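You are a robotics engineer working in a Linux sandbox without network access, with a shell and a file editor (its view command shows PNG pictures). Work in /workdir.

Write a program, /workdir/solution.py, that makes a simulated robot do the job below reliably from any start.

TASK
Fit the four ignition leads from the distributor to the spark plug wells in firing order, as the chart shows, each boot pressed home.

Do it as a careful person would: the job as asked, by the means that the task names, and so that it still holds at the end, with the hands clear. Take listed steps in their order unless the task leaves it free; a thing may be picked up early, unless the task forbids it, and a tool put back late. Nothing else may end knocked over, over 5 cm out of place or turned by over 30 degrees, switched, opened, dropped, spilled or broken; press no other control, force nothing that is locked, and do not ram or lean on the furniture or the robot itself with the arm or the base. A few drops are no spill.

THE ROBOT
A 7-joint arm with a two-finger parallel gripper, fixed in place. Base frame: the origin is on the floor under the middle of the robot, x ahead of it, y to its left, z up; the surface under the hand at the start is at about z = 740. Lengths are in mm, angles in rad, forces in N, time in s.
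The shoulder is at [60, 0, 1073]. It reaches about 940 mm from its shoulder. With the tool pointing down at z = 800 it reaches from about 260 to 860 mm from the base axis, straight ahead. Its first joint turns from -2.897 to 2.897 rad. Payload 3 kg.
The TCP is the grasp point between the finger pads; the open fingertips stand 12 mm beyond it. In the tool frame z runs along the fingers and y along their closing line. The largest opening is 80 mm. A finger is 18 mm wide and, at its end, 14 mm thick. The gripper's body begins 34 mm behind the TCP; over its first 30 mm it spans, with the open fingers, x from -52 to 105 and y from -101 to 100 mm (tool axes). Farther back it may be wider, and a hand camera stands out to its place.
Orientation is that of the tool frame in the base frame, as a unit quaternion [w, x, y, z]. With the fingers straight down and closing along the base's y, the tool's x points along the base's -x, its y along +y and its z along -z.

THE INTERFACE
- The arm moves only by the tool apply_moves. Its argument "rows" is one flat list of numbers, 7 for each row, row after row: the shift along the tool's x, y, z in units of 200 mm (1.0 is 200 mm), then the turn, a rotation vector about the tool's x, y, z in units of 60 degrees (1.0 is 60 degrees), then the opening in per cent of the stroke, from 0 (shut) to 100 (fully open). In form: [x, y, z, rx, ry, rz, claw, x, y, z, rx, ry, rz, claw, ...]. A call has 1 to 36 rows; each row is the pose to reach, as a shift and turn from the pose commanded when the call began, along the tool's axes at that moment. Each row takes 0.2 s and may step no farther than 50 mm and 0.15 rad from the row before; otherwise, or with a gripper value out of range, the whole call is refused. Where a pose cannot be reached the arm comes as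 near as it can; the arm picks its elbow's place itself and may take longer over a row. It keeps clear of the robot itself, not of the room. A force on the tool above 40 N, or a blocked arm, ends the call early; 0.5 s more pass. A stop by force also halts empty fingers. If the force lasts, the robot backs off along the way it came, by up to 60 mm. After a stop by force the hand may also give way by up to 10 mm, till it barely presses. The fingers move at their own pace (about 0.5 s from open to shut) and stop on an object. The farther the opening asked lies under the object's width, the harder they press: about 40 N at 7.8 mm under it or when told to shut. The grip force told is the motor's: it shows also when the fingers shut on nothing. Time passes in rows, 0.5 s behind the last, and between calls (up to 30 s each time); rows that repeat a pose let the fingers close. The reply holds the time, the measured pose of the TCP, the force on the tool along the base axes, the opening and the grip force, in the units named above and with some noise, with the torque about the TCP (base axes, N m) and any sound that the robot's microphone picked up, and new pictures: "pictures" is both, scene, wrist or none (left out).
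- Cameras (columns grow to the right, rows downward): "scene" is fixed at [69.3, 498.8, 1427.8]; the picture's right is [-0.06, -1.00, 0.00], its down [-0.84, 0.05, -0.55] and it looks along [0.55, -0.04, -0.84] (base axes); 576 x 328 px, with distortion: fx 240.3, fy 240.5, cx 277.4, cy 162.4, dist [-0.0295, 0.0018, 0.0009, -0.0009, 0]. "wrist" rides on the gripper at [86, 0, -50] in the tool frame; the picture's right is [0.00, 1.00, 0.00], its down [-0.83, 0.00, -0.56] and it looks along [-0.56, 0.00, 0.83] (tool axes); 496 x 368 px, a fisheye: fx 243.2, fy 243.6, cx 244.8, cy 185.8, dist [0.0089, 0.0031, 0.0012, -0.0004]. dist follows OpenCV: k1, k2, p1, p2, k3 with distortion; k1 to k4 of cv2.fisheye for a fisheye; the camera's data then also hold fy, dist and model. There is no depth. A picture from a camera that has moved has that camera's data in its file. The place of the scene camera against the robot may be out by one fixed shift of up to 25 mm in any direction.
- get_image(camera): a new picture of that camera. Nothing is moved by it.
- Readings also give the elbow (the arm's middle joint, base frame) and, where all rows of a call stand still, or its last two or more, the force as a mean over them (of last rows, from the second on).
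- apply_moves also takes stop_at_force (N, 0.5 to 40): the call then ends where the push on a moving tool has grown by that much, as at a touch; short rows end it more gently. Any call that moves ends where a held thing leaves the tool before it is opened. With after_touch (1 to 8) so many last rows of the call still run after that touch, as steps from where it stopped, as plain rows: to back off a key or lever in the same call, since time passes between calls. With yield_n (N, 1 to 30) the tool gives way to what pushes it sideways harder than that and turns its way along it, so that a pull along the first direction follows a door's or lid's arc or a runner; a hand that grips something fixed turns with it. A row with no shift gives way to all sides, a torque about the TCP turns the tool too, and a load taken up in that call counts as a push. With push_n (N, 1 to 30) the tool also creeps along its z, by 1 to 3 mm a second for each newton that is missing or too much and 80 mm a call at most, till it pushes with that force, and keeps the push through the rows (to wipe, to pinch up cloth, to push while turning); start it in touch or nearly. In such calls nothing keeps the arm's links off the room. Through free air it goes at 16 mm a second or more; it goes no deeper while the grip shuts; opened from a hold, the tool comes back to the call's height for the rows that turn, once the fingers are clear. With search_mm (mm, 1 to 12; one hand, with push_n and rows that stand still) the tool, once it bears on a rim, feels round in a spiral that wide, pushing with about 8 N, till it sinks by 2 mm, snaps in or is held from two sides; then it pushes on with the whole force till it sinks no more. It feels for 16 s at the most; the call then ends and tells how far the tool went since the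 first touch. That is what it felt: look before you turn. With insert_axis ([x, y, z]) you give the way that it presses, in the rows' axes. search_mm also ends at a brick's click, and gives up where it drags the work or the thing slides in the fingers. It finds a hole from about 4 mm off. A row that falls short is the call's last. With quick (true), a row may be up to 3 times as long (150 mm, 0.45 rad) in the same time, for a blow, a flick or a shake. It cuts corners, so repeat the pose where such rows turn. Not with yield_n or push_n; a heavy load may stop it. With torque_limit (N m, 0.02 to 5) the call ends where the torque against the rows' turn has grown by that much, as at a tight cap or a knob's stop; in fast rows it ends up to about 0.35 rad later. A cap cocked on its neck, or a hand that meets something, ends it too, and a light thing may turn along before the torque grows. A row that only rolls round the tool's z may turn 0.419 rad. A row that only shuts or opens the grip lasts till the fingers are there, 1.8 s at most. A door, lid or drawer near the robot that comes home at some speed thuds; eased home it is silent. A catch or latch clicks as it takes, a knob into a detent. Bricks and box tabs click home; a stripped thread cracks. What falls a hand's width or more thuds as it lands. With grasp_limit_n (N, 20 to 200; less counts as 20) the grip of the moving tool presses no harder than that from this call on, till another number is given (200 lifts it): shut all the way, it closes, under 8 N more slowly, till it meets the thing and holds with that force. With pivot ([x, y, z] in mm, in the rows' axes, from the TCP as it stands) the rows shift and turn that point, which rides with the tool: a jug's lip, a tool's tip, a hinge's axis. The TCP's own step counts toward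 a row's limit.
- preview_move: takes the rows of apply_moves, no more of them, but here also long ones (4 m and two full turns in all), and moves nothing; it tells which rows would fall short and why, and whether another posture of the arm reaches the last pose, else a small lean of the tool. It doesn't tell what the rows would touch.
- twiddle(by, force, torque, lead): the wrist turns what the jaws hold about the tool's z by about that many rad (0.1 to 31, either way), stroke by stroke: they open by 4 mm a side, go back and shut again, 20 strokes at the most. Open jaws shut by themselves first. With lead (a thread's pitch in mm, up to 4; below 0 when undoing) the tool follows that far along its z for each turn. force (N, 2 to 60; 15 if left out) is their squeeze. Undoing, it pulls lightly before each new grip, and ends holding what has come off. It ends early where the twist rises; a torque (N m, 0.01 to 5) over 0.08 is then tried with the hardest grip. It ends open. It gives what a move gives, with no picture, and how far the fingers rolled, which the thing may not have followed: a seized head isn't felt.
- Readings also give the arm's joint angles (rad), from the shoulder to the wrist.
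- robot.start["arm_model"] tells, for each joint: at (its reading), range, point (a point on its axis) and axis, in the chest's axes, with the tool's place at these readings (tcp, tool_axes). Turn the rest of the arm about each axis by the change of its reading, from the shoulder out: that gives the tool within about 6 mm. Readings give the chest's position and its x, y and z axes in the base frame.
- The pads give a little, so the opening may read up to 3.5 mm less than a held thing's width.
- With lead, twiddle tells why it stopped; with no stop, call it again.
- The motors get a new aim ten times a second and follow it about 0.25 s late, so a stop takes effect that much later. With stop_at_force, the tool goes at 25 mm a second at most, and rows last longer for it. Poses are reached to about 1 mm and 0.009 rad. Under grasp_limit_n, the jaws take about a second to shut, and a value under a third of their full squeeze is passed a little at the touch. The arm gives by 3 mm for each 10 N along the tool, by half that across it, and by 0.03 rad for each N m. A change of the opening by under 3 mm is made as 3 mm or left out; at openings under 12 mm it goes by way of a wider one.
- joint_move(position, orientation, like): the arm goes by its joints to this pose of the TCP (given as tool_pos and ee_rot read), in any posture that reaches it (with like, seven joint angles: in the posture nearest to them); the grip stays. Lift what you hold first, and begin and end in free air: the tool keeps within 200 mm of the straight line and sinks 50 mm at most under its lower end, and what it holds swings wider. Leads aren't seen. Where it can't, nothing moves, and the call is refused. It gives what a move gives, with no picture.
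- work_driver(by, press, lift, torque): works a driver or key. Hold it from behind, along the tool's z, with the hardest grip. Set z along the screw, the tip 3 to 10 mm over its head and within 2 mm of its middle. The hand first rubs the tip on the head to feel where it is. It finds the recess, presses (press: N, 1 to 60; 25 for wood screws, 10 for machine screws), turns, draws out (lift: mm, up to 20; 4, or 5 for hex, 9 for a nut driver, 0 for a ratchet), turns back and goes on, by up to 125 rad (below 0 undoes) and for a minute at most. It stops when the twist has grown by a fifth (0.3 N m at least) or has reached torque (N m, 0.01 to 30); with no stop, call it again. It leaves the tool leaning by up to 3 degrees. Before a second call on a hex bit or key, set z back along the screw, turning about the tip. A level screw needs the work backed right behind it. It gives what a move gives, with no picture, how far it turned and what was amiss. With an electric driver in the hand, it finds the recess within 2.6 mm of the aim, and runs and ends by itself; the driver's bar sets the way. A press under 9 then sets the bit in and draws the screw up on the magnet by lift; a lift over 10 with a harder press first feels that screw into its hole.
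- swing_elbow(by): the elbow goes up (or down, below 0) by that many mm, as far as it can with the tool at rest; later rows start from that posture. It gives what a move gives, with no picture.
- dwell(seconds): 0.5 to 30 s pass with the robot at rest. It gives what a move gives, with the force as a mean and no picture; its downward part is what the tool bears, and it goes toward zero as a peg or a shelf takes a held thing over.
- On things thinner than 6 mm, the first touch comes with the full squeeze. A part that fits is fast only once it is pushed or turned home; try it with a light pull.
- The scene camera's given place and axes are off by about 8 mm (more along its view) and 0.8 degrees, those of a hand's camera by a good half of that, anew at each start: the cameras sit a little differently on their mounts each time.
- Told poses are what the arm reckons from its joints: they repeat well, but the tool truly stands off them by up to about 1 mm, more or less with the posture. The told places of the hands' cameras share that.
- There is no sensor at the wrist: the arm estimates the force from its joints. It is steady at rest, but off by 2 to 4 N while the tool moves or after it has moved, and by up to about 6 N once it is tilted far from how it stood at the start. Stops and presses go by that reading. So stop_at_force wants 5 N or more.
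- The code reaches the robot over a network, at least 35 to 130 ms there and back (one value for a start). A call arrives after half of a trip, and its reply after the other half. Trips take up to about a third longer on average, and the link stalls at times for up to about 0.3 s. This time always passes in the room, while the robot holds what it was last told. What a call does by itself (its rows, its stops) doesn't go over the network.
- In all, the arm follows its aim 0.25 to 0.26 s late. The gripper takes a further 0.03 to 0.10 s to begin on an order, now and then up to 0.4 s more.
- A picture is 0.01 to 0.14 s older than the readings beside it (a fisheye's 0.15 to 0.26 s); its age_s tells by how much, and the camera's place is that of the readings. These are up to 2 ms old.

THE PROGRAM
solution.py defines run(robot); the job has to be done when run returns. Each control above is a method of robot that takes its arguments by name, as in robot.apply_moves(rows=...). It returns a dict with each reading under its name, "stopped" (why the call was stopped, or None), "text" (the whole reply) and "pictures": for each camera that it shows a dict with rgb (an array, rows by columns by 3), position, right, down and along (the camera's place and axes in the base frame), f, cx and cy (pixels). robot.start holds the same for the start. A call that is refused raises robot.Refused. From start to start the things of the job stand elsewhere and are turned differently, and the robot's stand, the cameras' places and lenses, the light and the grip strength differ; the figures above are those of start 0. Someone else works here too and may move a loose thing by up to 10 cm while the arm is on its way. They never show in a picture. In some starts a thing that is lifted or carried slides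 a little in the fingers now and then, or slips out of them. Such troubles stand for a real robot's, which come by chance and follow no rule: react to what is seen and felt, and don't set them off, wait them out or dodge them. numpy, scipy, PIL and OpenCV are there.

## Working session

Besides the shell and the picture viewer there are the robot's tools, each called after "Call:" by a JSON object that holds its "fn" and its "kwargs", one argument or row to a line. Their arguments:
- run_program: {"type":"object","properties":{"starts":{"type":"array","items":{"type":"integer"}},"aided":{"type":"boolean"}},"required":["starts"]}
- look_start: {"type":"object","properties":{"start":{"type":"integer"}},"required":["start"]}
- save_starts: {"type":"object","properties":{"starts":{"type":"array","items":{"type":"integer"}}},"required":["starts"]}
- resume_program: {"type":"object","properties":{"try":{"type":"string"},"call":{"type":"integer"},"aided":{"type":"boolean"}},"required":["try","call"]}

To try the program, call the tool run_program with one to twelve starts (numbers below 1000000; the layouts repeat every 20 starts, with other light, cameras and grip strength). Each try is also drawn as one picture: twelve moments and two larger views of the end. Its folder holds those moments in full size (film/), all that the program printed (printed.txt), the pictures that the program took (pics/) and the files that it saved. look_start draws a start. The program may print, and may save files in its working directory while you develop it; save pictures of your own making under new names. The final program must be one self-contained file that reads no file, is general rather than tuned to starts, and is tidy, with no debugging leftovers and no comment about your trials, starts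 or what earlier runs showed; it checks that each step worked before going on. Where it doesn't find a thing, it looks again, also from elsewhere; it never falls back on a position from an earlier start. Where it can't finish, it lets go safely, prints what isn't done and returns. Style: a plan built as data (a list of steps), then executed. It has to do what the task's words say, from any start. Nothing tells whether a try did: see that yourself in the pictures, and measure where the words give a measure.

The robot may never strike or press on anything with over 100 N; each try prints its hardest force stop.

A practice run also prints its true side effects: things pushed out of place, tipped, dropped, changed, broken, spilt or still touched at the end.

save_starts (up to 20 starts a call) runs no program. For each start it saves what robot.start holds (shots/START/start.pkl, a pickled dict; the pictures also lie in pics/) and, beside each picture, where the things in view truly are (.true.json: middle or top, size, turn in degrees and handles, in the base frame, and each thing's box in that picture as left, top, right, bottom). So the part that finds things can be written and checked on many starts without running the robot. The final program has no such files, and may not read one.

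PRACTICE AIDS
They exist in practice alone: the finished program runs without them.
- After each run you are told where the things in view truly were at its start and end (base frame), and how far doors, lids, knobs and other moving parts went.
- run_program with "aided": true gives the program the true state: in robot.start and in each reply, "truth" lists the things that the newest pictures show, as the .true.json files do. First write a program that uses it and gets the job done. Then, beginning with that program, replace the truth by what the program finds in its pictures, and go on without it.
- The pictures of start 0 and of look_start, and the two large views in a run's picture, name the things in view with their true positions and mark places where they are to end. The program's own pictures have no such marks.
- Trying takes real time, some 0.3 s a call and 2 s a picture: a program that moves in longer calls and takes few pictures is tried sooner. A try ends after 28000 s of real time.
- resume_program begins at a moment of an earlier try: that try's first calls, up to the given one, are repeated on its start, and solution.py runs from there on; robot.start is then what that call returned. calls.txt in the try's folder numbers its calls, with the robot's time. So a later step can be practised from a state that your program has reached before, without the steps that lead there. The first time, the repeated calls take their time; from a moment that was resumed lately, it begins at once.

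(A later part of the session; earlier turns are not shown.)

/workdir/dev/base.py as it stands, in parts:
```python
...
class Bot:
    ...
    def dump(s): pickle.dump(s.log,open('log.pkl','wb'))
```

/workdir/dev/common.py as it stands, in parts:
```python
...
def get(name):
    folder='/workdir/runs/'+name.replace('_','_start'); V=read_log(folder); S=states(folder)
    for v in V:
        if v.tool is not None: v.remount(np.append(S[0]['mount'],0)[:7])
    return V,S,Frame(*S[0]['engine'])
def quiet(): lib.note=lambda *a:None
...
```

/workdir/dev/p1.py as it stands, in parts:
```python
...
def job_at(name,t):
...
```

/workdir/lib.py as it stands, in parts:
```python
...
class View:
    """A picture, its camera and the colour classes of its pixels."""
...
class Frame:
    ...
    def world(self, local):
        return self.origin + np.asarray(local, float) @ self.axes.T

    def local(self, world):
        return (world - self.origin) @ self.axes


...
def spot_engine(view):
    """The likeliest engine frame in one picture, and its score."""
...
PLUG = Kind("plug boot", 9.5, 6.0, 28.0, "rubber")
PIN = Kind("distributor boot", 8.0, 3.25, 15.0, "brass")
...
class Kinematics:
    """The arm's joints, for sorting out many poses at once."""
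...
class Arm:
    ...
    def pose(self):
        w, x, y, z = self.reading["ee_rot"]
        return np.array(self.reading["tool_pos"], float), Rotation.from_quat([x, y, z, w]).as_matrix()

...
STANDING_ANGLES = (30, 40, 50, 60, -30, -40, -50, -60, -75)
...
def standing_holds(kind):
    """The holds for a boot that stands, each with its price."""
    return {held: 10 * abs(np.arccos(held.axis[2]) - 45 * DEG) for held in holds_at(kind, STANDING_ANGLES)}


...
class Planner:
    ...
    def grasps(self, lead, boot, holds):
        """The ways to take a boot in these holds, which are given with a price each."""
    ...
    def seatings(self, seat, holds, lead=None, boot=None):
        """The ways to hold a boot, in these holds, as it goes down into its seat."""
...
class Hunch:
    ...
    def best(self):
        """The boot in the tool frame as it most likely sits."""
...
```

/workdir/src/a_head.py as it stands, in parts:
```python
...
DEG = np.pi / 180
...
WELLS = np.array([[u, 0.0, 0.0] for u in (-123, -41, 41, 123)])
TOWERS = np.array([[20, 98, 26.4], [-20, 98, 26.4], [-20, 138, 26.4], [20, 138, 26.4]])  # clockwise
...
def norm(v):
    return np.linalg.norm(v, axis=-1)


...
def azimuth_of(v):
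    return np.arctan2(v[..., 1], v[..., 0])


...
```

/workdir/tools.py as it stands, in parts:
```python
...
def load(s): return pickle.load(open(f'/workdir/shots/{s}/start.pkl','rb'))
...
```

```bash
cd /workdir && cat src/d_leads.py
```

```text
# ---------------------------------------------------------------- finding the leads

BOOT_BACK = 34.0  # from a boot's shoulder back to where the cable leaves it
CABLE_RADIUS = 3.5
CABLE_LENGTH = 344.0
TRACE_STEP = 8.0
LEAST_SUPPORT = 0.12


@dataclass(frozen=True)
class Kind:
    name: str
    radius: float
    tip_radius: float
    tip_length: float
    tip_colour: str


PLUG = Kind("plug boot", 9.5, 6.0, 28.0, "rubber")
PIN = Kind("distributor boot", 8.0, 3.25, 15.0, "brass")
CABLE = Kind("cable", CABLE_RADIUS, CABLE_RADIUS, 8.0, "cable")  # a piece of cable is taken like a thin boot


def other_kind(kind):
    return PIN if kind is PLUG else PLUG


@dataclass(eq=False)
class Boot:
    """A boot by the middle of its shoulder and the direction of its tip."""
    kind: Kind
    shoulder: np.ndarray
    axis: np.ndarray

    def at(self, along):
        return self.shoulder + np.multiply.outer(along, self.axis)

    @property
    def tip(self):
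        return self.at(self.kind.tip_length)

    @property
    def tail(self):
        return self.at(-BOOT_BACK)

    @property
    def row(self):
        return np.concatenate([self.at(-12), self.axis])

    def balls(self):
        body, tip = span(-27, -3, 6), span(4, self.kind.tip_length - 4, 6)
        radii = np.repeat([self.kind.radius, self.kind.tip_radius], [len(body), len(tip)])
        return np.column_stack([self.at(np.concatenate([body, tip])), radii])

    def corners(self):
        """Points round the body, for masking it."""
        ring = level(span(0, 330, 30) * DEG)[:, :2] @ across(self.axis)
        rings = (0, self.kind.radius), (8 - BOOT_BACK, self.kind.radius), (2 - BOOT_BACK, CABLE_RADIUS)
        return np.concatenate([self.at(along) + radius * ring for along, radius in rings])

    def raised(self, height):
        return Boot(self.kind, self.shoulder + height * UP, self.axis)

    def into(self, pose):
        return Boot(self.kind, (self.shoulder - pose[0]) @ pose[1], self.axis @ pose[1])

    def out_of(self, pose):
        return Boot(self.kind, pose[0] + pose[1] @ self.shoulder, pose[1] @ self.axis)


@dataclass(eq=False)
class Lead:
    """A lead's boots by their kind, as far as they were seen, and its cable's centre line from the first of them."""
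    boots: dict
    line: np.ndarray
    grasps: Counter = field(default_factory=Counter)  # how often each boot was taken on the engine

    @property
    def side(self):
        """1 if the cable runs off to the left of the plug boot, seen from its tip and from above, else -1."""
        plug = self.boots.get(PLUG) or self.boots[PIN]
        return 1 if np.cross(plug.axis, plug.shoulder - self.line[len(self.line) // 2:].mean(0))[2] > 0 else -1

    def cable_pieces(self):
        return [Boot(CABLE, self.line[index + 2], unit(self.line[index + 2] - self.line[index - 2]))
                for index in range(5, len(self.line) - 5, 6)]

    def lies_under(self, other):
        """Whether the other lead crosses over this one."""
        mine, others = (np.concatenate([lead.cable_balls()] + [boot.balls() for boot in lead.boots.values()]) for lead in (self, other))
        apart = others[:, None] - mine
        crossing = norm(apart[..., :2]) < 6
        return crossing.any() and apart[crossing, 2].mean() > 0

    def cable_balls(self):
        points = np.concatenate([self.line, (self.line[1:] + self.line[:-1]) / 2])
        return np.column_stack([points, np.full(len(points), CABLE_RADIUS)])


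def boot_of(kind, row):
    return Boot(kind, row[:3] + 12 * unit(row[3:]), unit(row[3:]))


def arch(first, second):
    """The likely line of the cable between two boots that stand upright."""
    angles, chord = span(0, 180, 4)[:, None] * DEG, second.tail - first.tail
    height = np.sqrt(max(CABLE_LENGTH ** 2 - 1.2 * norm(chord) ** 2, 0)) / 2.15
    return first.tail + chord * (1 - np.cos(angles)) / 2 + height * np.sin(angles) * UP


def box_distance(points, low, high):
    excess = np.maximum(np.array(low) - points, points - np.array(high))
    return norm(np.maximum(excess, 0)) + np.minimum(excess.max(-1), 0)


def solid_gap(local):
    """The distance from points in the engine frame to the valve cover or the table."""
    return np.minimum(box_distance(local, (-158, -45, -80), (158, 45, 0)), local[..., 2] + COVER_HEIGHT)


def directions(count):
    """Unit vectors spread evenly over the sphere."""
    height = 1 - (2 * np.arange(count) + 1) / count
    return np.sqrt(1 - height ** 2)[:, None] * level(2.39996 * np.arange(count)) + height[:, None] * UP


class Sight:
    """Several views of the room as it stands, and what they show together."""

    def __init__(self, views, engine):
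        self.views, self.engine = views, engine

    def trust(self, view, points):
        """How much a view tells about these points: nothing if they are hidden, less from afar."""
        eye = self.engine.local(view.position)
        ray = self.engine.local(points) - eye + 1e-6
        weight = view.sample(view.seen, points) * np.minimum(1, 300 / norm(ray)) ** 2
        for box in (((-158, -45, -80), (158, 45, -2)), ((-33, 85, -80), (33, 151, 9))):
            near, far = np.sort((np.array(box).reshape(2, *[1] * (ray.ndim - 1), 3) - eye) / ray, 0)
            weight = weight * (np.maximum(near.max(-1), 0) > np.minimum(far.min(-1), 1))
        return weight

    def vote(self, colour, points, doubt=0.3, along=None):
        """The share of the views that show this colour class at each point, or on a line along a direction."""
        weights = [self.trust(view, points) for view in self.views]
        if along is not None:
            weights = [weight * ramp(norm(np.cross(along, unit(points - view.position))), 0.1, 0.6)
                       for view, weight in zip(self.views, weights)]
        votes = sum(w * view.sample(getattr(view, colour), points) for view, w in zip(self.views, weights))
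        return votes / (sum(weights) + doubt)

    def boot_match(self, kind, rows):
        """How well (up to 1) a boot shows in each of these poses, given as its middle and axis."""
        axis = unit(rows[:, 3:])
        shoulder = rows[:, :3] + 12 * axis
        radius, length = kind.radius, kind.tip_length
        terms = (("rubber", lattice((-25, -14, -3), (-0.7 * radius, 0.7 * radius)), 0.3),
                 (kind.tip_colour, lattice(length * np.array([0.35, 0.6, 0.82]), [0]), 0.2),
                 ("cable", lattice((-37, -43), [0]), 0.25),
                 ("rubber", lattice((-20, -7), (-radius - 3.5, radius + 3.5)), -0.11),
                 ("rubber", np.concatenate([lattice([length / 2], (-kind.tip_radius - 5, kind.tip_radius + 5)),
                                            lattice([length + 5], (-2, 2))]), -0.14))
        totals, weights = np.zeros((len(terms), len(rows))), np.full((len(terms), len(rows)), 0.2)
        for view in self.views:
            toward = unit(view.position - shoulder)
            side, facing = np.cross(toward, axis), np.sum(toward * axis, 1)[:, None]
            trust = self.trust(view, rows[:, :3])[:, None]
            for index, (colour, pattern, share) in enumerate(terms):
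                evidence = 2 * getattr(view, colour) - view.seen + view.cable * (share > 0 and colour != "cable")
                along = pattern[:, 0]
                points = shoulder[:, None] + pattern[:, :1] * axis[:, None] + pattern[:, 1:] * unit(side)[:, None]
                beyond = np.maximum(along, -26 - along)
                peeping = ramp(beyond * norm(side)[:, None] - radius * np.abs(facing), -1, 2)
                weight = trust * np.where((beyond > 0) & (along * facing < 0), peeping, 1)
                totals[index] += (weight * view.sample(evidence, points)).mean(1)
                weights[index] += weight.mean(1)
        sunk = -solid_gap(self.engine.local(shoulder + length * axis))
        return [share for _, _, share in terms] @ (totals / weights) + 0.05 * ramp(sunk, -4, -1.5) - 0.35 * ramp(sunk, 1, 9)

    def search(self, kind, seeds, keep=8):
        """The boots that the best of these seed poses lead to, each with its score, the best first."""
        random = np.random.default_rng(0)
        rows = seeds[np.argsort(-self.boot_match(kind, seeds))[:keep]]
        for size in np.geomspace(4, 0.7, 7):
            moves = random.normal(size=(60, 6)) * np.repeat([size, size / 22], 3) * (np.arange(60) > 0)[:, None]
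            tried = rows[:, None] + moves
            values = self.boot_match(kind, tried.reshape(-1, 6)).reshape(len(rows), -1)
            rows, scores = tried[np.arange(len(rows)), values.argmax(1)], values.max(1)
        return [(boot_of(kind, rows[index]), scores[index]) for index in np.argsort(-scores)]

    def seeds_among(self, places, axes):
        """The poses, at these places and with these axes, that show rubber with a cable behind it."""
        places = places[self.vote("rubber", places) > 0.55]
        seeds = np.hstack([np.repeat(places, len(axes), 0), np.tile(axes, (len(places), 1))])
        return seeds[self.vote("cable", seeds[:, :3] - 28 * seeds[:, 3:]) > 0.4]

    def boots_among(self, places, kinds=(PLUG, PIN)):
        """All boots whose middle lies at one of these places."""
        seeds, found = self.seeds_among(places, directions(160)), []
        for kind in kinds if len(seeds) else ():
            scores = self.boot_match(kind, seeds)
            while scores.max() > 0.3:
                near = norm(seeds[:, :3] - seeds[scores.argmax(), :3]) < 17
                found.append(self.search(kind, seeds[near], keep=6)[0])
                scores[near] = 0
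        boots = []
        for boot, score in sorted(found, key=lambda pair: -pair[1]):
            if score > 0.55 and all(norm(boot.balls()[:, None, :3] - other.balls()[:, :3]).min() > 7 for other in boots):
                boots.append(boot)
                note("    found", boot.kind.name, self.engine.local(boot.shoulder), boot.axis @ self.engine.axes, score)  # DEV
        return [self.laid_flat(self.refine(boot)) for boot in boots]

    def leads_among(self, places):
        """All leads that have a boot at one of these places; boots are paired by the cable that shows between them."""
        boots, leads = self.boots_among(places), []
        pairs = [Lead({PLUG: plug, PIN: pin}, self.trace(plug, pin)) for plug, pin in permutations(boots, 2)
                 if plug.kind is PLUG and pin.kind is PIN and norm(plug.tail - pin.tail) < CABLE_LENGTH - 40]
        note("    pairs", [(round(norm(lead.line[0] - lead.line[-1])), round(self.support(lead), 2)) for lead in pairs])  # DEV
        for lead in sorted(pairs, key=self.support, reverse=True):
            if self.support(lead) > LEAST_SUPPORT and all(boot in boots for boot in lead.boots.values()):
                boots = [boot for boot in boots if boot not in lead.boots.values()]
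                leads.append(lead)
        return leads + [Lead({boot.kind: boot}, self.trace(boot)) for boot in boots if self.is_clear(boot)]

    def is_clear(self, boot):
        return self.search(boot.kind, boot.row[None])[0][1] > 0.66

    def support(self, lead):
        """How well a lead's line follows a cable from boot to boot, without gaps or kinks."""
        votes = self.vote("ridge", np.linspace(lead.line[:-1], lead.line[1:], 3, endpoint=False))
        kinks = np.sum(np.diff(lead.line, 2, axis=0) ** 2) / TRACE_STEP ** 2
        gap = norm(lead.line[-1] - list(lead.boots.values())[-1].tail)
        return (votes.mean() + votes.min()) / 2 - kinks / 15 - gap / 100

    def hanging_boot(self, plug):
        """The distributor boot that hangs beside a plug boot held upright; None if it doesn't show."""
        offsets = lattice(span(-120, 120, 5), span(-120, 120, 5), span(-130, -20, 5))
        seeds = self.seeds_among(plug.shoulder + offsets[norm(offsets[:, :2]) > 25], directions(500)[-45:])
        found = self.search(PIN, seeds, keep=30)[:6] if len(seeds) else []
        rows = [self.refine(boot, 0.1).row for boot, score in found if score > 0.65]
        return boot_of(PIN, np.median(rows, 0)) if rows else None

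    def laid_flat(self, boot):
        """A boot that all but lies on the table is taken to lie on it."""
        middle, height = boot.at(-12), self.engine.origin[2] - COVER_HEIGHT + boot.kind.radius
        if abs(boot.axis[2]) > 0.11 or middle[2] > height + 4.5:
            return boot
        return boot_of(boot.kind, np.array([*middle[:2], height, *boot.axis[:2], 0]))

    def refine(self, boot, stiffness=0.25):
        """Fit a boot's outline to the edges in the views; stiffness holds it to its pose so far."""

        def moved(x):
            return boot_of(boot.kind, boot.row + x / [1, 1, 1, 25, 25, 25])

        def misfit(x):
            errors = [weight * np.sum((view.project(outline(moved(x), view)[0]) - pixels) * normals, 1)
                      for view, pixels, normals, weight in edges]
            return np.concatenate(errors + [stiffness * x])

        x = np.zeros(6)
        for reach in (2.6, 1.8, 1.3):
            edges = []
            for view in self.views:
                points, outward, usable = outline(moved(x), view)
                pixels, normals, strength = nearest_edges(view, points, outward, reach)
                edges.append((view, pixels, normals, usable * strength * (self.trust(view, points) > 0.3)))
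            x = least_squares(misfit, x, loss="soft_l1", f_scale=0.4).x
        return moved(x)

    def standout(self, seat, other_boots):
        """How far a boot stands out of its seat, told by where its cable begins."""
        rises, total = span(-3, seat.kind.tip_length - 2, 0.25), 0
        for view in self.views:
            toward = unit(view.position - seat.tail)
            points = seat.at(-BOOT_BACK - rises[:, None] - span(-4, 4, 0.5)) + CABLE_RADIUS * unit(toward * [1, 1, 0])
            open_sight = other_boots(points[:, ::8, None] + span(15, 90, 5)[:, None] * toward).min((1, 2)) > 0
            weight = open_sight * self.trust(view, points).min(1) * ramp(norm(toward[:2]), 0.25, 0.6)
            total = total + weight * ramp(view.sample(view.cable, points) @ np.sign(span(-4, 4, 0.5)) / 8, 0.3, 1)
        note("    standout", seat.kind.name, rises[total.argmax()], total.max())  # DEV
        return max(rises[total.argmax()], 0) if total.max() > 0.3 else 0

    def shows(self, boot):
        """Whether rubber, with a cable coming out of it, shows where this boot should be."""
        body, cable = boot.at(span(-30, -14, 4)), boot.at(span(-46, -38, 4))
        terms = (("rubber", body, 1), ("cable", body, 0.5), ("cable", cable, 1))
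        return sum(share * self.vote(colour, points, 0.01).mean() for colour, points, share in terms) > 1

    def trace(self, boot, other=None):
        """Follow the cable from a boot, toward its other boot if that is known; gives its centre line."""
        bends = np.concatenate([[[0, 0]]] + [size * level(span(0, 315, 45) * DEG + size)[:, :2] for size in (0.17, 0.4)])
        lines, headings, scores = boot.tail[None, None], -boot.axis[None], np.zeros(1)
        for remaining in span(CABLE_LENGTH - TRACE_STEP, 0, -TRACE_STEP):
            first, second = across(headings)
            tried = unit(headings[:, None] + bends[:, :1] * first[:, None] + bends[:, 1:] * second[:, None])
            points = lines[:, -1:] + TRACE_STEP * tried
            gains = self.vote("ridge", points, 0.8, tried) - 0.5 * norm(bends) ** 2
            gains -= ramp(self.engine.local(points)[..., 2] + COVER_HEIGHT, 3, -2)
            if other is not None:
                lead_in = min(remaining, 12)
                gains -= np.maximum(norm(points - other.at(-BOOT_BACK - lead_in)) - remaining + lead_in - 8, 0) / 10
            totals = (scores[:, None] + gains).ravel()
            order = np.argsort(-totals)
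            order = order[np.sort(np.unique(points.reshape(-1, 3)[order] // 2.5, axis=0, return_index=True)[1])][:120]
            lines = np.concatenate([lines[order // len(bends)], points.reshape(-1, 1, 3)[order]], 1)
            headings, scores = tried.reshape(-1, 3)[order], totals[order]
        return lines[0]


def outline(boot, view):
    """Points on a boot's outline in a view, the outward direction at each, and which of them can show."""
    kind, axis = boot.kind, boot.axis
    toward = unit(view.position - boot.shoulder)
    side = unit(np.cross(axis, toward))
    front = np.cross(side, axis)
    facing, broadside = toward @ axis, toward @ front
    along = np.concatenate([np.linspace(-23, -3, 7), np.linspace(3, kind.tip_length - 4, 7), [-37]])
    radii = np.repeat([kind.radius, kind.tip_radius, CABLE_RADIUS], [7, 7, 1])[:, None]
    beyond = np.where(along > 0, along, -26 - along)
    behind_body = (along * facing < 0) & (radii[:, 0] < kind.radius)
    usable = ~behind_body | (beyond * broadside > kind.radius * abs(facing))
    end_on = unit(boot.tip - view.position) @ axis
    onward = axis * np.sqrt(1 - end_on ** 2) + front * end_on
    ends = [boot.at(kind.tip_length - 3) + (kind.tip_radius - 3) * np.sign(end_on) * front + 3 * onward,
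            boot.tail + CABLE_RADIUS * front,
            boot.shoulder + (kind.tip_radius if facing > 0 else kind.radius) * front]
    end_use = [2.0 * (facing > -0.8), 2.0 * (-0.9 < facing < 0.6), 2.0 * (kind is PIN and abs(facing) < 0.8)]
    return (np.concatenate([boot.at(along) + radii * side, boot.at(along) - radii * side, ends]),
            np.array([side] * len(along) + [-side] * len(along) + [onward, onward, onward]),
            np.concatenate([usable, usable, end_use]))


def nearest_edges(view, points, outward, reach):
    """The strongest edge within reach (mm) of each point, the normal in the picture, and its strength."""
    pixels = view.project(points)
    per_mm = view.project(points + outward) - pixels
    normals = unit(per_mm)
    width = np.maximum(reach * norm(per_mm), 1.5)[:, None] * span(-1, 1, 0.05)
    line = pixels[:, None] + width[..., None] * normals[:, None]
    contrast = norm(pick(view.opponent, line + 0.8 * normals[:, None]) - pick(view.opponent, line - 0.8 * normals[:, None]))
    best = contrast.argmax(1)
    inside = (best > 0) & (best < width.shape[1] - 1)
    return line[np.arange(len(line)), best], normals, inside * ramp(contrast.max(1), 5, 22)
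```

```bash
cd /workdir && cat dev/common.py dev/p1.py && cat build.py && python dev/s.py 017 4 11 12
```

```text
import sys; sys.path.insert(0,'/workdir')
from lib import *
import lib,tools,pickle,glob,time
def states(folder):
    f=open(folder+'/state.pkl','rb'); out=[]
    while True:
        try: out.append(pickle.load(f))
        except EOFError: return out
def get(name):
    folder='/workdir/runs/'+name.replace('_','_start'); V=read_log(folder); S=states(folder)
    for v in V:
        if v.tool is not None: v.remount(np.append(S[0]['mount'],0)[:7])
    return V,S,Frame(*S[0]['engine'])
def quiet(): lib.note=lambda *a:None
def truth_of(views,boot):
    T=[t for v in views if v.truth for t in v.truth if ('spark' if boot.kind is PLUG else 'distributor') in t['name']]
    c=boot.at(-3 if boot.kind is PLUG else -9.5); t=min(T,key=lambda t:norm(c-t['centre']))
    return c-t['centre'],t
def draw(view,boots,scale=4,size=60,gamma=0.6,lines=()):
    c=view.project(boots[0].at(-5)); im=np.asarray(view.picture['rgb'])
    M=np.array([[scale,0,scale*(size-c[0])],[0,scale,scale*(size-c[1])]]); o=cv2.warpAffine(im,M,(2*size*scale,)*2,flags=cv2.INTER_CUBIC)
    o=(255*(o/255.)**gamma).astype(np.uint8)
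    for b,col in zip(boots,((255,255,0),(0,255,255),(255,0,255),(0,255,0))*4):
        P,_,u=outline(b,view)
        for p in view.project(P[u>0])@M[:,:2].T+M[:,2]: cv2.circle(o,tuple(np.round(p).astype(int)),1,col,-1)
    for l in lines:
        for p in view.project(l)@M[:,:2].T+M[:,2]: cv2.circle(o,tuple(np.round(p).astype(int)),1,(255,255,255),-1)
    return o
"""replan the transfers of logged watch states"""
from common import *
class R: pass
def job_at(name,t):
    V,S,E=get(name); s=min((s for s in S if s['tag']=='watch'),key=lambda s:abs(V[s['n']-1].t-t))
    r=R(); r.start=tools.load(int(name.split('_')[1])%20); r.Refused=KeyError
    r.start=r.start[0] if isinstance(r.start,tuple) else r.start
    job=Job(r); job.room.place(E,Frame(*s['chart']))
    for n,c in enumerate((1,3,4,2)):
        job.room.seats[n,PLUG]=Boot(PLUG,E.world(WELLS[c-1]),-UP); job.room.seats[n,PIN]=Boot(PIN,E.world(TOWERS[n]),-UP)
    for bs,line in s['leads']:
        l=Lead({(PLUG if 'plug' in k else PIN):Boot(PLUG if 'plug' in k else PIN,*b) for k,b in bs.items()},line)
        if PLUG in l.boots and l.boots[PLUG].axis[2]==-1: job.room.fitted[len(job.room.fitted)]=l
        else: job.room.loose.append(l)
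    return job
if __name__=='__main__':
  for a in sys.argv[1:]:
    if '_' in a: name=a; continue
    job=job_at(name,float(a)); n=len(job.room.fitted)-1; l=job.room.fitted[n]; t0=time.time()
    M=job.planner.transfers(l,l.boots[PIN],job.room.seats[n,PIN],l.boots[PLUG]); print(name,a,n,len(M),round(time.time()-t0))
    for m in M[:1]: note_plan(job,m); print('     ',describe(job,m.path[len(m.path)//2]))
"""python build.py [dev|final] [extra files...]: joins src/ into solution.py (or lib.py for offline use)"""
import sys,glob,re
mode=sys.argv[1]; extra=sys.argv[2:]
text=''.join(open(f).read() for f in sorted(glob.glob('/workdir/src/*.py')))
if mode=='final':
    text=''.join(l for l in text.splitlines(True) if not l.rstrip().endswith('# DEV'))
else:
    text+='\n'+open('/workdir/dev/hooks.py').read()+''.join('\n'+open(f).read() for f in extra)
open('/workdir/lib.py' if mode=='lib' else '/workdir/solution.py','w').write(text.rstrip()+'\n')
== 4 Not done: seat the fourth lead's distributor boot; check all boots; stand clear 
1P@36 c9a45 c4a46 d1 p-1 | 1D@118 f f freeerr4 c20a60 F56 !arm was stopped: stopped in row 4: force on tool | 1D.1@190 f c8a40 p1 p-2 p-1 p-3 p-2 !boot is not home yet | 1D.2@304 f c9a-75 p3 p0 p3 p0 p2 !boot is not home yet | 1D.3@411 f c5a40 p3 p0 p-2 p-2 p-1 !boot is not home yet | 1D.4@534 f c6a-40 d3 p1 prev prev 
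2P@618 c19a-70 ready0.59 c8a-70 d1 p-1 | 2D@692 f c5a40 POP c34a39 !boot is not home yet | 2D.1@779 c5a45 c3a45 d1 p0 !boot is not home yet | 2D.2@866 f c86a50 d5 p5 p5 p3 p4 prev prev 
3P@982 c25a-70 c13a-70 d4 p-0 prev prev | 3D@1079 f c60a30 !fingers did not close on distributor boot alone | 3D.1@1135 f f f freeerr6 c2a40 POP c32a40 !boot is not home yet | 3D.2@1249 c37a-80 c18a-80 d2 p0 !boot is not home yet | 3D.3@1335 f f c126a30 !fingers did not close on distributor boot alone | 3D.4@1406 f c35a-30 d1 p0 prev 
4P@1491 c82a-125 !something is in fingers' way | 4P.1@1542 c84a-110 !something is in fingers' way | 4P.2@1595 c83a-110 !something is in fingers' way | 4P.3@1648 c81a-125 !something is in fingers' way | 4P.4@1696 c80a-125 !something is in fingers' way | 4P.5@1748 c79a-110 !something is in fingers' way | 4P.6@1808 c75a110 !something is in fingers' way | 4P.7@1852 c73a110 !something is in fingers' way | 4P.8@1910 c40a110 c9a110 c6a40 c11a40 d1 p-0 | 4D@2054 f f f c4a50 POP c24a49 !boot is not home yet | 4D.1@2182 c4a40 c7a40 d1 p0 !boot is not home yet | 4D.2@2265 f f f c7a50 POP c24a50 !boot is not home yet | 4D.3@2390 THUD c54a90 ready0.37 c21a90 c17a-70 c10a-70 d3 p0 !boot is not home yet | 4D.4@2576 f c139a-30 !something is in fingers' way | 4D.5@2628 f freeerr3 c79a-30 !something is in fingers' way | 4D.6@2673 f f f c8a50 POP c27a50 !boot is not home yet | 4D.7@2796 c5a45 c13a45 d1 p-0 !boot is not home yet | 4D.8@2875 f c97a-40 helderr4 d6 p8 p6 prev prev !boot is not home yet
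== 11 Not done: seat the third lead's distributor boot; seat the fourth lead's plug bo 
1P@34 c4a40 c0a40 d3 p0 | 1D@124 f c3a50 refu refu refu refu !arm found no way | 1D.1@169 f c9a60 d2 p-1 
2P@234 c47a-140 c33a-140 c4a40 c2a40 d3 p-0 | 2D@393 f f c5a40 refu refu POP c21a40 !boot is not home yet | 2D.1@493 c4a40 c2a40 d2 p-0 !boot is not home yet | 2D.2@580 refu refu f c89a50 d7 p3 p5 p6 p8 p8 F61 !arm was stopped: stopped in row 4: force on tool | 2D.3@701 c44a-60 p2 prev 
3P@759 c50a90 c10a90 c5a45 c5a45 d1 p0 | 3D@894 f c94a30 !something is in fingers' way | 3D.1@947 f c102a40 !something is in fingers' way | 3D.2@994 f f f c2a40 POP c17a40 !boot is not home yet | 3D.3@1121 c5a45 c5a45 d1 p0 !boot is not home yet | 3D.4@1195 f f f c2a50 POP c11a50 !boot is not home yet | 3D.5@1308 c5a45 c6a45 d4 p-0 !boot is not home yet | 3D.6@1388 f c51a-40 !something is in fingers' way | 3D.7@1430 f f f c2a40 POP c14a40 !boot is not home yet | 3D.8@1532 c5a40 c5a40 d3 p-0 !boot is not home yet
== 12 Not done: seat the fourth lead's distributor boot; check all boots; stand clear 
1P@33 c12a-70 c2a-70 d1 p-1 | 1D@108 f c2a50 d2 p0 prev 
2P@176 c16a-70 c6a-70 d3 p1 | 2D@258 f c2a50 POP c23a50 !boot is not home yet | 2D.1@339 c4a40 c2a40 d1 p2 !boot is not home yet | 2D.2@423 f c85a50 d3 p5 p5 p5 p5 p5 prev F54 !arm was stopped: stopped in row 4: force on tool | 2D.3@543 c5a-40 p8 p6 F43 p6 
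3P@610 c18a-70 ready0.58 c13a-70 d3 p-0 | 3D@702 f c46a40 helderr4 d8 p4 p-4 prev prev prev F66 !arm was stopped: stopped in row 3: force on tool | 3D.1@810 
4P@832 c39a90 c11a90 c4a45 c16a45 d1 p1 | 4D@969 f f f c22a40 !fingers did not close on plug boot alone | 4D.1@1075 f f f c28a50 !fingers did not close on plug boot alone | 4D.2@1166 f c27a50 !fingers did not close on plug boot alone | 4D.3@1219 f c3a50 !fingers did not close on plug boot alone | 4D.4@1282 f f f c27a40 POP c25a40 !boot is not home yet | 4D.5@1421 c4a40 c10a40 d1 p1 !boot is not home yet | 4D.6@1506 f f f c2a50 POP c27a50 THUD !boot is not home yet | 4D.7@1651 c39a-90 c8a-90 c39a90 c9a90 c40a-110 c7a-110 !no lead comes to lie well | 4D.8@1839 c39a90 c15a90 c40a70 c12a70 c29a45 c9a46 d4 p16 p12 !boot is not home yet
```

```bash
cd /workdir && cat dev/hooks.py && cat tools.py 2>/dev/null | head -40; ls; ls shots/0; python - <<'E'
import json
print(json.dumps(json.load(open('/workdir/shots/0/pics/000_scene.true.json')))[:2500])
E
```

```text
import pickle, time
LOG=[]; TAG=['']
def fmt(x):
    if isinstance(x,np.ndarray): return np.array2string(x,precision=2 if np.abs(x).max(initial=0)<10 else 1,suppress_small=True,max_line_width=250)
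    if isinstance(x,(float,np.floating)): return f'{x:.2f}'
    return str(x)
OFFLINE=__name__=='lib'
def note(*a):
    s=' '.join(fmt(x) for x in a)
    if OFFLINE: print(s)
    else: open('notes.txt','a').write(s+'\n')
def note_move(arm,path):
    r=arm.reading
    note('   mv',r['t'],path[-1][0],'err',arm.pose[0]-path[-1][0],'F',arm.force.round(1),'w',arm.width,'q',np.array(r['joint angles']),(r['stopped'] or '')[:90],'HEARD '+str(r.get('heard')) if 'heard' in r['text'] else '')
def note_picture(arm,camera,picture,reply):
    d=dict(picture); d['rgb']=cv2.imencode('.png',np.asarray(d['rgb']))[1]
    note('   pic',len(LOG),camera,TAG[0])
    LOG.append(reply.get('truth'))
    pickle.dump(dict(picture=d,camera=camera,pose=arm.pose,width=arm.width,mount=arm.mount.copy(),truth=reply.get('truth'),tag=TAG[0],t=arm.reading['t']),open('pics.pkl','ab'))
def read_log(folder):
    f=open(folder+'/pics.pkl','rb'); out=[]
    while True:
        try: d=pickle.load(f)
        except EOFError: return out
        d['picture']['rgb']=cv2.imdecode(d['picture']['rgb'],1)
        v=View(d['picture'],d['pose'],hand_outline(d['pose'],d['width'])).remount(np.append(d['mount'],0)[:7]) if d['camera']=='wrist' else View(d['picture'])
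        v.tag=d['tag']; v.t=d['t']; v.truth=d.get('truth'); out.append(v)

def note_truth(tag,boot):
    T=[t for x in LOG[-1:] if x for t in x if ('spark' if boot.kind is PLUG else 'distributor') in t['name']]
    c=boot.at(-3 if boot.kind is PLUG else -9.5)
    if T:
        t=min(T,key=lambda t:norm(c-t['centre'])); note('  truth',tag,'est-true',c-t['centre'],'tilt',np.arccos(-boot.axis[2])/DEG,t.get('tilt'),'yaw',t.get('yaw'))
def note_state(job,tag):
    pickle.dump(dict(tag=tag,n=len(LOG),engine=(job.room.engine.origin,job.room.engine.azimuth),chart=(job.room.chart.origin,job.room.chart.azimuth),mount=job.arm.mount,
        leads=[({k.name:(b.shoulder,b.axis) for k,b in l.boots.items()},l.line) for l in job.room.leads]),open('state.pkl','ab'))
def describe(job,p):
    x=job.arm.kinematics.polar(p[0][None],p[1][None])[0]
    return f"{job.room.engine.local(p[0]).round().astype(int).tolist()} h{wrap(x[0]+x[3]-job.room.engine.azimuth)/DEG:.0f} t{(x[4:6]/DEG).round().astype(int).tolist()}"
def note_plan(job,move):
    note("  move cost",move.cost,"alpha",round(np.arctan2(move.held.axis[0],move.held.axis[2])/DEG),move.held.shoulder,describe(job,move.path[1]),'->',describe(job,move.path[-1]),'q',move.joints)
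def note_hang(arm):
    T=[t for x in LOG[-1:] if x for t in x if 'distributor' in t['name']]
    if T:
        t=min(T,key=lambda t:norm(arm.pose[0]-t['centre'])); y=unit(arm.pose[1][:,1]*[1,1,0])
        note('  hang ahead/left/up',(t['centre']-arm.pose[0])@np.array([np.cross(y,UP),y,UP]).T,'tilt',t.get('tilt'))
import pickle,cv2,numpy as np,json
def load(s): return pickle.load(open(f'/workdir/shots/{s}/start.pkl','rb'))
def save(name,rgb,scale=1):
    im=cv2.resize(rgb,None,fx=scale,fy=scale,interpolation=cv2.INTER_CUBIC) if scale!=1 else rgb
    cv2.imwrite('/workdir/tmp/'+name,im[...,::-1] if im.ndim==3 else im)
def tile(ims,n):
    h=max(i.shape[0] for i in ims);w=max(i.shape[1] for i in ims)
    rows=(len(ims)+n-1)//n
    o=np.zeros((rows*h,n*w,3),np.uint8)
    for k,i in enumerate(ims):
        if i.ndim==2:i=np.dstack([i]*3)
        o[k//n*h:k//n*h+i.shape[0],k%n*w:k%n*w+i.shape[1]]=i
    return o
def project(c,P):
    P=np.asarray(P,float)-c['position']; x=P@c['right'];y=P@c['down'];z=P@c['along']
    k=c['dist']
    if c['model']=='fisheye':
        r=np.hypot(x,y)+1e-9; th=np.arctan2(r,z); t2=th*th; s=th*(1+t2*(k[0]+t2*(k[1]+t2*(k[2]+t2*k[3]))))/r
        return np.stack([c['f']*x*s+c['cx'],c['fy']*y*s+c['cy']],-1)
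    z=np.maximum(z,1e-3);x=x/z;y=y/z;r2=np.minimum(x*x+y*y,4);s=1+r2*(k[0]+r2*(k[1]+r2*k[4]))
    return np.stack([c['f']*(x*s+2*k[2]*x*y+k[3]*(r2+2*x*x))+c['cx'],c['fy']*(y*s+k[2]*(r2+2*y*y)+2*k[3]*x*y)+c['cy']],-1)
def ray(c,uv):
    uv=np.asarray(uv,float);K=np.array([[c['f'],0,c['cx']],[0,c['fy'],c['cy']],[0,0,1]])
    if c['model']=='fisheye':
        x=(uv[...,0]-c['cx'])/c['f'];y=(uv[...,1]-c['cy'])/c['fy'];td=np.hypot(x,y)+1e-9;th=td.copy();k=c['dist']
        for _ in range(8):
            t2=th*th;th=td/(1+t2*(k[0]+t2*(k[1]+t2*(k[2]+t2*k[3]))))
        v=np.stack([x/td*np.sin(th),y/td*np.sin(th),np.cos(th)],-1)
    else:
        n=cv2.undistortPoints(uv.reshape(-1,1,2),K,np.array(c['dist'])).reshape(uv.shape);v=np.concatenate([n,np.ones_like(n[...,:1])],-1);v/=np.linalg.norm(v,axis=-1,keepdims=True)
    return v@np.array([c['right'],c['down'],c['along']])
def onplane(c,uv,z):
    r=ray(c,uv);return c['position']+r*((z-c['position'][2])/r[...,2:3])
build.py
dev
lib.py
pics
runs
shots
solution.py
src
start0
tmp
tools.py
pics
start.pkl
{"time_s": 0.0, "things": [{"name": "ignition lead", "centre": [193.0, 645.0, 744.0], "corners": [[126.0, 590.0, 748.0], [262.0, 653.0, 743.0], [246.0, 690.0, 743.0], [108.0, 632.0, 749.0]], "top_z": 749.0, "box": [199, 237, 237, 302]}, {"name": "spark plug boot", "centre": [80.0, 620.0, 749.0], "size": [19.0, 19.0, 62.0], "yaw": -66.0, "tilt": 90, "foot_top_z": [740.0, 759.0], "box": [214, 300, 229, 329]}, {"name": "distributor boot", "centre": [105.0, 581.0, 748.0], "size": [16.0, 16.0, 49.0], "yaw": -67.0, "tilt": 90, "foot_top_z": [740.0, 756.0], "box": [234, 290, 245, 313]}, {"name": "ignition lead", "centre": [165.0, 548.0, 744.0], "corners": [[104.0, 487.0, 748.0], [232.0, 563.0, 743.0], [212.0, 598.0, 743.0], [81.0, 527.0, 749.0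]], "top_z": 749.0, "box": [233, 246, 279, 311]}, {"name": "spark plug boot", "centre": [55.0, 512.0, 749.0], "size": [19.0, 19.0, 62.0], "yaw": -60.0, "tilt": 90, "foot_top_z": [740.0, 759.0], "box": [260, 310, 277, 339]}, {"name": "distributor boot", "centre": [83.0, 475.0, 748.0], "size": [16.0, 16.0, 49.0], "yaw": -60.0, "tilt": 90, "foot_top_z": [740.0, 756.0], "box": [276, 298, 290, 320]}, {"name": "ignition lead", "centre": [439.0, 231.0, 789.0], "corners": [[394.0, 190.0, 750.0], [431.0, 162.0, 748.0], [479.0, 259.0, 810.0], [445.0, 272.0, 842.0]], "top_z": 843.0, "box": [343, 153, 374, 187]}, {"name": "spark plug boot", "centre": [376.0, 167.0, 750.0], "size": [19.0, 19.0, 62.0], "yaw": -38.0, "tilt": 89, "foot_top_z": [740.0, 759.0], "box": [367, 186, 388, 199]}, {"name": "distributor boot", "centre": [416.0, 143.0, 748.0], "size": [16.0, 16.0, 49.0], "yaw": -38.0, "tilt": 91, "foot_top_z": [740.0, 757.0], "box": [373, 175, 389, 185]}, {"name": "ignition lead", "centre": [591.0, 43.0, 744.0], "corners": [[513.0, 7.0, 748.0], [660.0, 34.0, 743.0], [654.0, 74.0, 743.0], [506.0, 52.0, 749.0]], "top_z": 749.0, "box": [379, 121, 412, 155]}, {"name": "spark plug boot", "centre": [476.0, 47.0, 749.0], "size": [19.0, 19.0, 62.0], "yaw": -81.0, "tilt": 90, "foot_top_z": [740.0, 759.0], "box": [398, 154, 410, 171]}, {"name": "distributor boot", "centre": [490.0, 3.0, 748.0], "size": [16.0, 16.0, 49.0], "yaw": -81.0, "tilt": 90, "foot_top_z": [740.0, 756.0], "box": [410, 153, 420, 165]}]}
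```

```bash
cd /workdir && python build.py lib && cd dev && cat > lay.py <<'E'
from common import *
quiet()
out={}
for s in range(20):
    st=tools.load(s); st=st[0] if isinstance(st,tuple) else st
    e,sc=spot_engine(View(st['pictures']['scene']))
    K=Kinematics(st); sh=K.shoulder
    l=e.local(sh)
    out[s]=(e.origin,e.azimuth)
    print(s,'az',round(e.azimuth/DEG),'shoulder in engine frame',l.round(),'dist to towers',norm((e.world(TOWERS)-sh)[:,:2]).round(),'wells',norm((e.world(WELLS)-sh)[:,:2]).round(),round(sc,2))
pickle.dump(out,open('layouts.pkl','wb'))
E
python lay.py
```

```text
0 az 44 shoulder in engine frame [  55. -469.  263.] dist to towers [568. 572. 612. 608.] wells [502. 479. 469. 474.] 0.91
1 az 46 shoulder in engine frame [ 161. -561.  263.] dist to towers [674. 684. 722. 714.] wells [629. 597. 574. 563.] 0.56
2 az -2 shoulder in engine frame [  31. -482.  263.] dist to towers [580. 582. 622. 620.] wells [506. 487. 482. 490.] 0.64
3 az 44 shoulder in engine frame [ 118. -554.  263.] dist to towers [659. 666. 706. 699.] wells [604. 576. 559. 554.] 0.92
4 az 44 shoulder in engine frame [  46. -606.  263.] dist to towers [705. 707. 747. 745.] wells [629. 612. 606. 611.] 0.92
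5 az 45 shoulder in engine frame [ 154. -521.  263.] dist to towers [633. 643. 681. 672.] wells [590. 556. 533. 521.] 0.79
6 az 0 shoulder in engine frame [  51. -511.  263.] dist to towers [610. 613. 653. 650.] wells [540. 519. 511. 516.] 0.87
7 az 46 shoulder in engine frame [  29. -473.  263.] dist to towers [571. 573. 613. 611.] wells [496. 478. 473. 482.] 0.73
8 az 47 shoulder in engine frame [  23. -477.  263.] dist to towers [575. 577. 617. 615.] wells [499. 481. 477. 487.] 0.64
9 az 315 shoulder in engine frame [  73. -468.  263.] dist to towers [569. 574. 614. 609.] wells [508. 482. 470. 471.] 0.66
10 az 45 shoulder in engine frame [  51. -513.  263.] dist to towers [612. 615. 655. 651.] wells [542. 521. 513. 518.] 0.75
11 az 46 shoulder in engine frame [ 153. -592.  263.] dist to towers [702. 711. 750. 742.] wells [653. 623. 602. 593.] 0.44
12 az 45 shoulder in engine frame [  83. -613.  263.] dist to towers [714. 719. 758. 754.] wells [647. 626. 614. 614.] 0.9
13 az 2 shoulder in engine frame [ 175. -460.  263.] dist to towers [579. 591. 629. 618.] wells [548. 508. 479. 463.] 0.48
14 az 45 shoulder in engine frame [  67. -560.  263.] dist to towers [660. 664. 704. 700.] wells [592. 570. 561. 563.] 0.91
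15 az 45 shoulder in engine frame [  63. -509.  263.] dist to towers [609. 613. 653. 649.] wells [542. 520. 510. 513.] 0.9
16 az 47 shoulder in engine frame [  75. -468.  263.] dist to towers [569. 574. 613. 608.] wells [508. 482. 469. 470.] 0.47
17 az 47 shoulder in engine frame [   2. -523.  263.] dist to towers [621. 621. 661. 661.] wells [538. 525. 525. 537.] 0.88
18 az 45 shoulder in engine frame [  96. -568.  263.] dist to towers [670. 676. 715. 710.] wells [608. 584. 570. 568.] 0.49
19 az 46 shoulder in engine frame [ 136. -529.  263.] dist to towers [637. 646. 685. 677.] wells [589. 558. 537. 529.] 0.67
```

```bash
cd /workdir/dev && cat > p2.py <<'E'
from p1 import *
import sys
name,t=sys.argv[1],float(sys.argv[2])
job=job_at(name,t); n=len(job.room.fitted)-1; l=job.room.fitted[n]; P=job.planner
boot,seat,anchor=l.boots[PIN],job.room.seats[n,PIN],l.boots[PLUG]
E=job.room.engine
print('pin',E.local(boot.tip).round(),(boot.axis@E.axes).round(2))
holds=standing_holds(PIN)
G=P.grasps(l,boot,holds); S=P.seatings(seat,holds,l,boot)
def al(h): return round(np.arctan2(h.axis[0],h.axis[2])/DEG)
def hd(o):
    d=-(o.pose[1][:,2]@E.axes); return round(azimuth_of(d)/DEG)
for nm,O in (('grasp',G),('seat',S)):
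  print(nm,'(hand azimuth from the boot in engine frame: -90 = robot side)')
  for a in STANDING_ANGLES:
    o=[x for x in O if al(x.held)==a]; best={}
    for x in o:
        k=int(round(hd(x)/15)*15); best[k]=min(best.get(k,999),round(x.cost))
    print(' ',a,' '.join(f'{k}:{v}' for k,v in sorted(best.items())))
E
python p2.py 017_12 300
```

```text
pin [ 98. -12.   0.] [ 0.13 -0.03 -0.99]
grasp (hand azimuth from the boot in engine frame: -90 = robot side)
  30 -150:44 -135:16 -120:17 -105:19 -90:21 -75:25 -60:29 -45:31 -30:32 -15:32 0:31 15:31 30:29 45:27 60:24 75:26 90:66 105:51 120:64
  40 -150:48 -135:8 -120:5 -105:5 -90:5 -75:7 -60:9 -45:11 -30:13 -15:15 0:15 15:16 30:15 45:15 60:12 75:14 90:83 105:80
  50 -150:38 -135:5 -120:7 -105:2 -90:2 -75:2 -60:2 -45:2 -30:2 -15:2 0:3 15:4 30:5 45:4 60:3 75:56
  60 -135:7 -75:4 -60:4 -45:4 -30:4 -15:4 0:4 15:4 30:4 45:9 60:9
  -30 -120:112 -105:112 -90:111 -75:107 -60:105 -45:109 0:99 15:99 30:98 45:98 60:100 75:104
  -40 -150:102 -135:85 -120:85 -105:86 -90:86 -75:85 -60:83 -45:81 -30:80 -15:81 0:82 15:84 30:88 45:94 60:97 75:103
  -50 -150:81 -135:69 -120:70 -105:70 -90:70 -75:69 -60:69 -45:68 -30:68 -15:68 0:68 15:70 30:74 45:79 60:83
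  -60 -165:102 -150:31 -135:21 -120:20 -105:20 -75:20 -60:21 -45:22 -30:24 -15:26 0:27 15:30 30:35 45:40 60:44
  -75 -135:9 -120:6 -75:11 -60:6 -45:7 -30:8 -15:8 0:7 15:8 30:11
seat (hand azimuth from the boot in engine frame: -90 = robot side)
  30 -180:24 -165:27 -150:33 -135:25 -120:20 -105:19 -90:25 -75:45 150:30 165:18 180:19
  40 -180:23 -165:26 -150:44 -120:25 -105:26 -90:32 -75:48 165:25 180:19
  50 -180:24 15:59 165:33 180:28
  60 -180:34 15:62 180:36
  -30 -180:24 -165:27 -150:34 -135:25 -120:20 -105:19 -90:25 -75:45 -60:72 150:24 165:16 180:19
  -40 -180:23 -165:26 -150:37 -135:27 -120:20 -105:20 -90:26 -75:42 -60:66 -45:86 165:24 180:18
  -50 -180:21 -165:24 -150:35 -135:28 -120:22 -105:23 -90:19 -75:38 -60:70 -45:64 -30:60 -15:72 15:59 165:29 180:24
  -60 -180:25 -165:23 -150:33 -135:30 -120:24 -105:25 -90:24 -75:38 -60:78 -30:64 -15:61 15:62 180:29
  -75 -180:26 -165:21 -120:56
```

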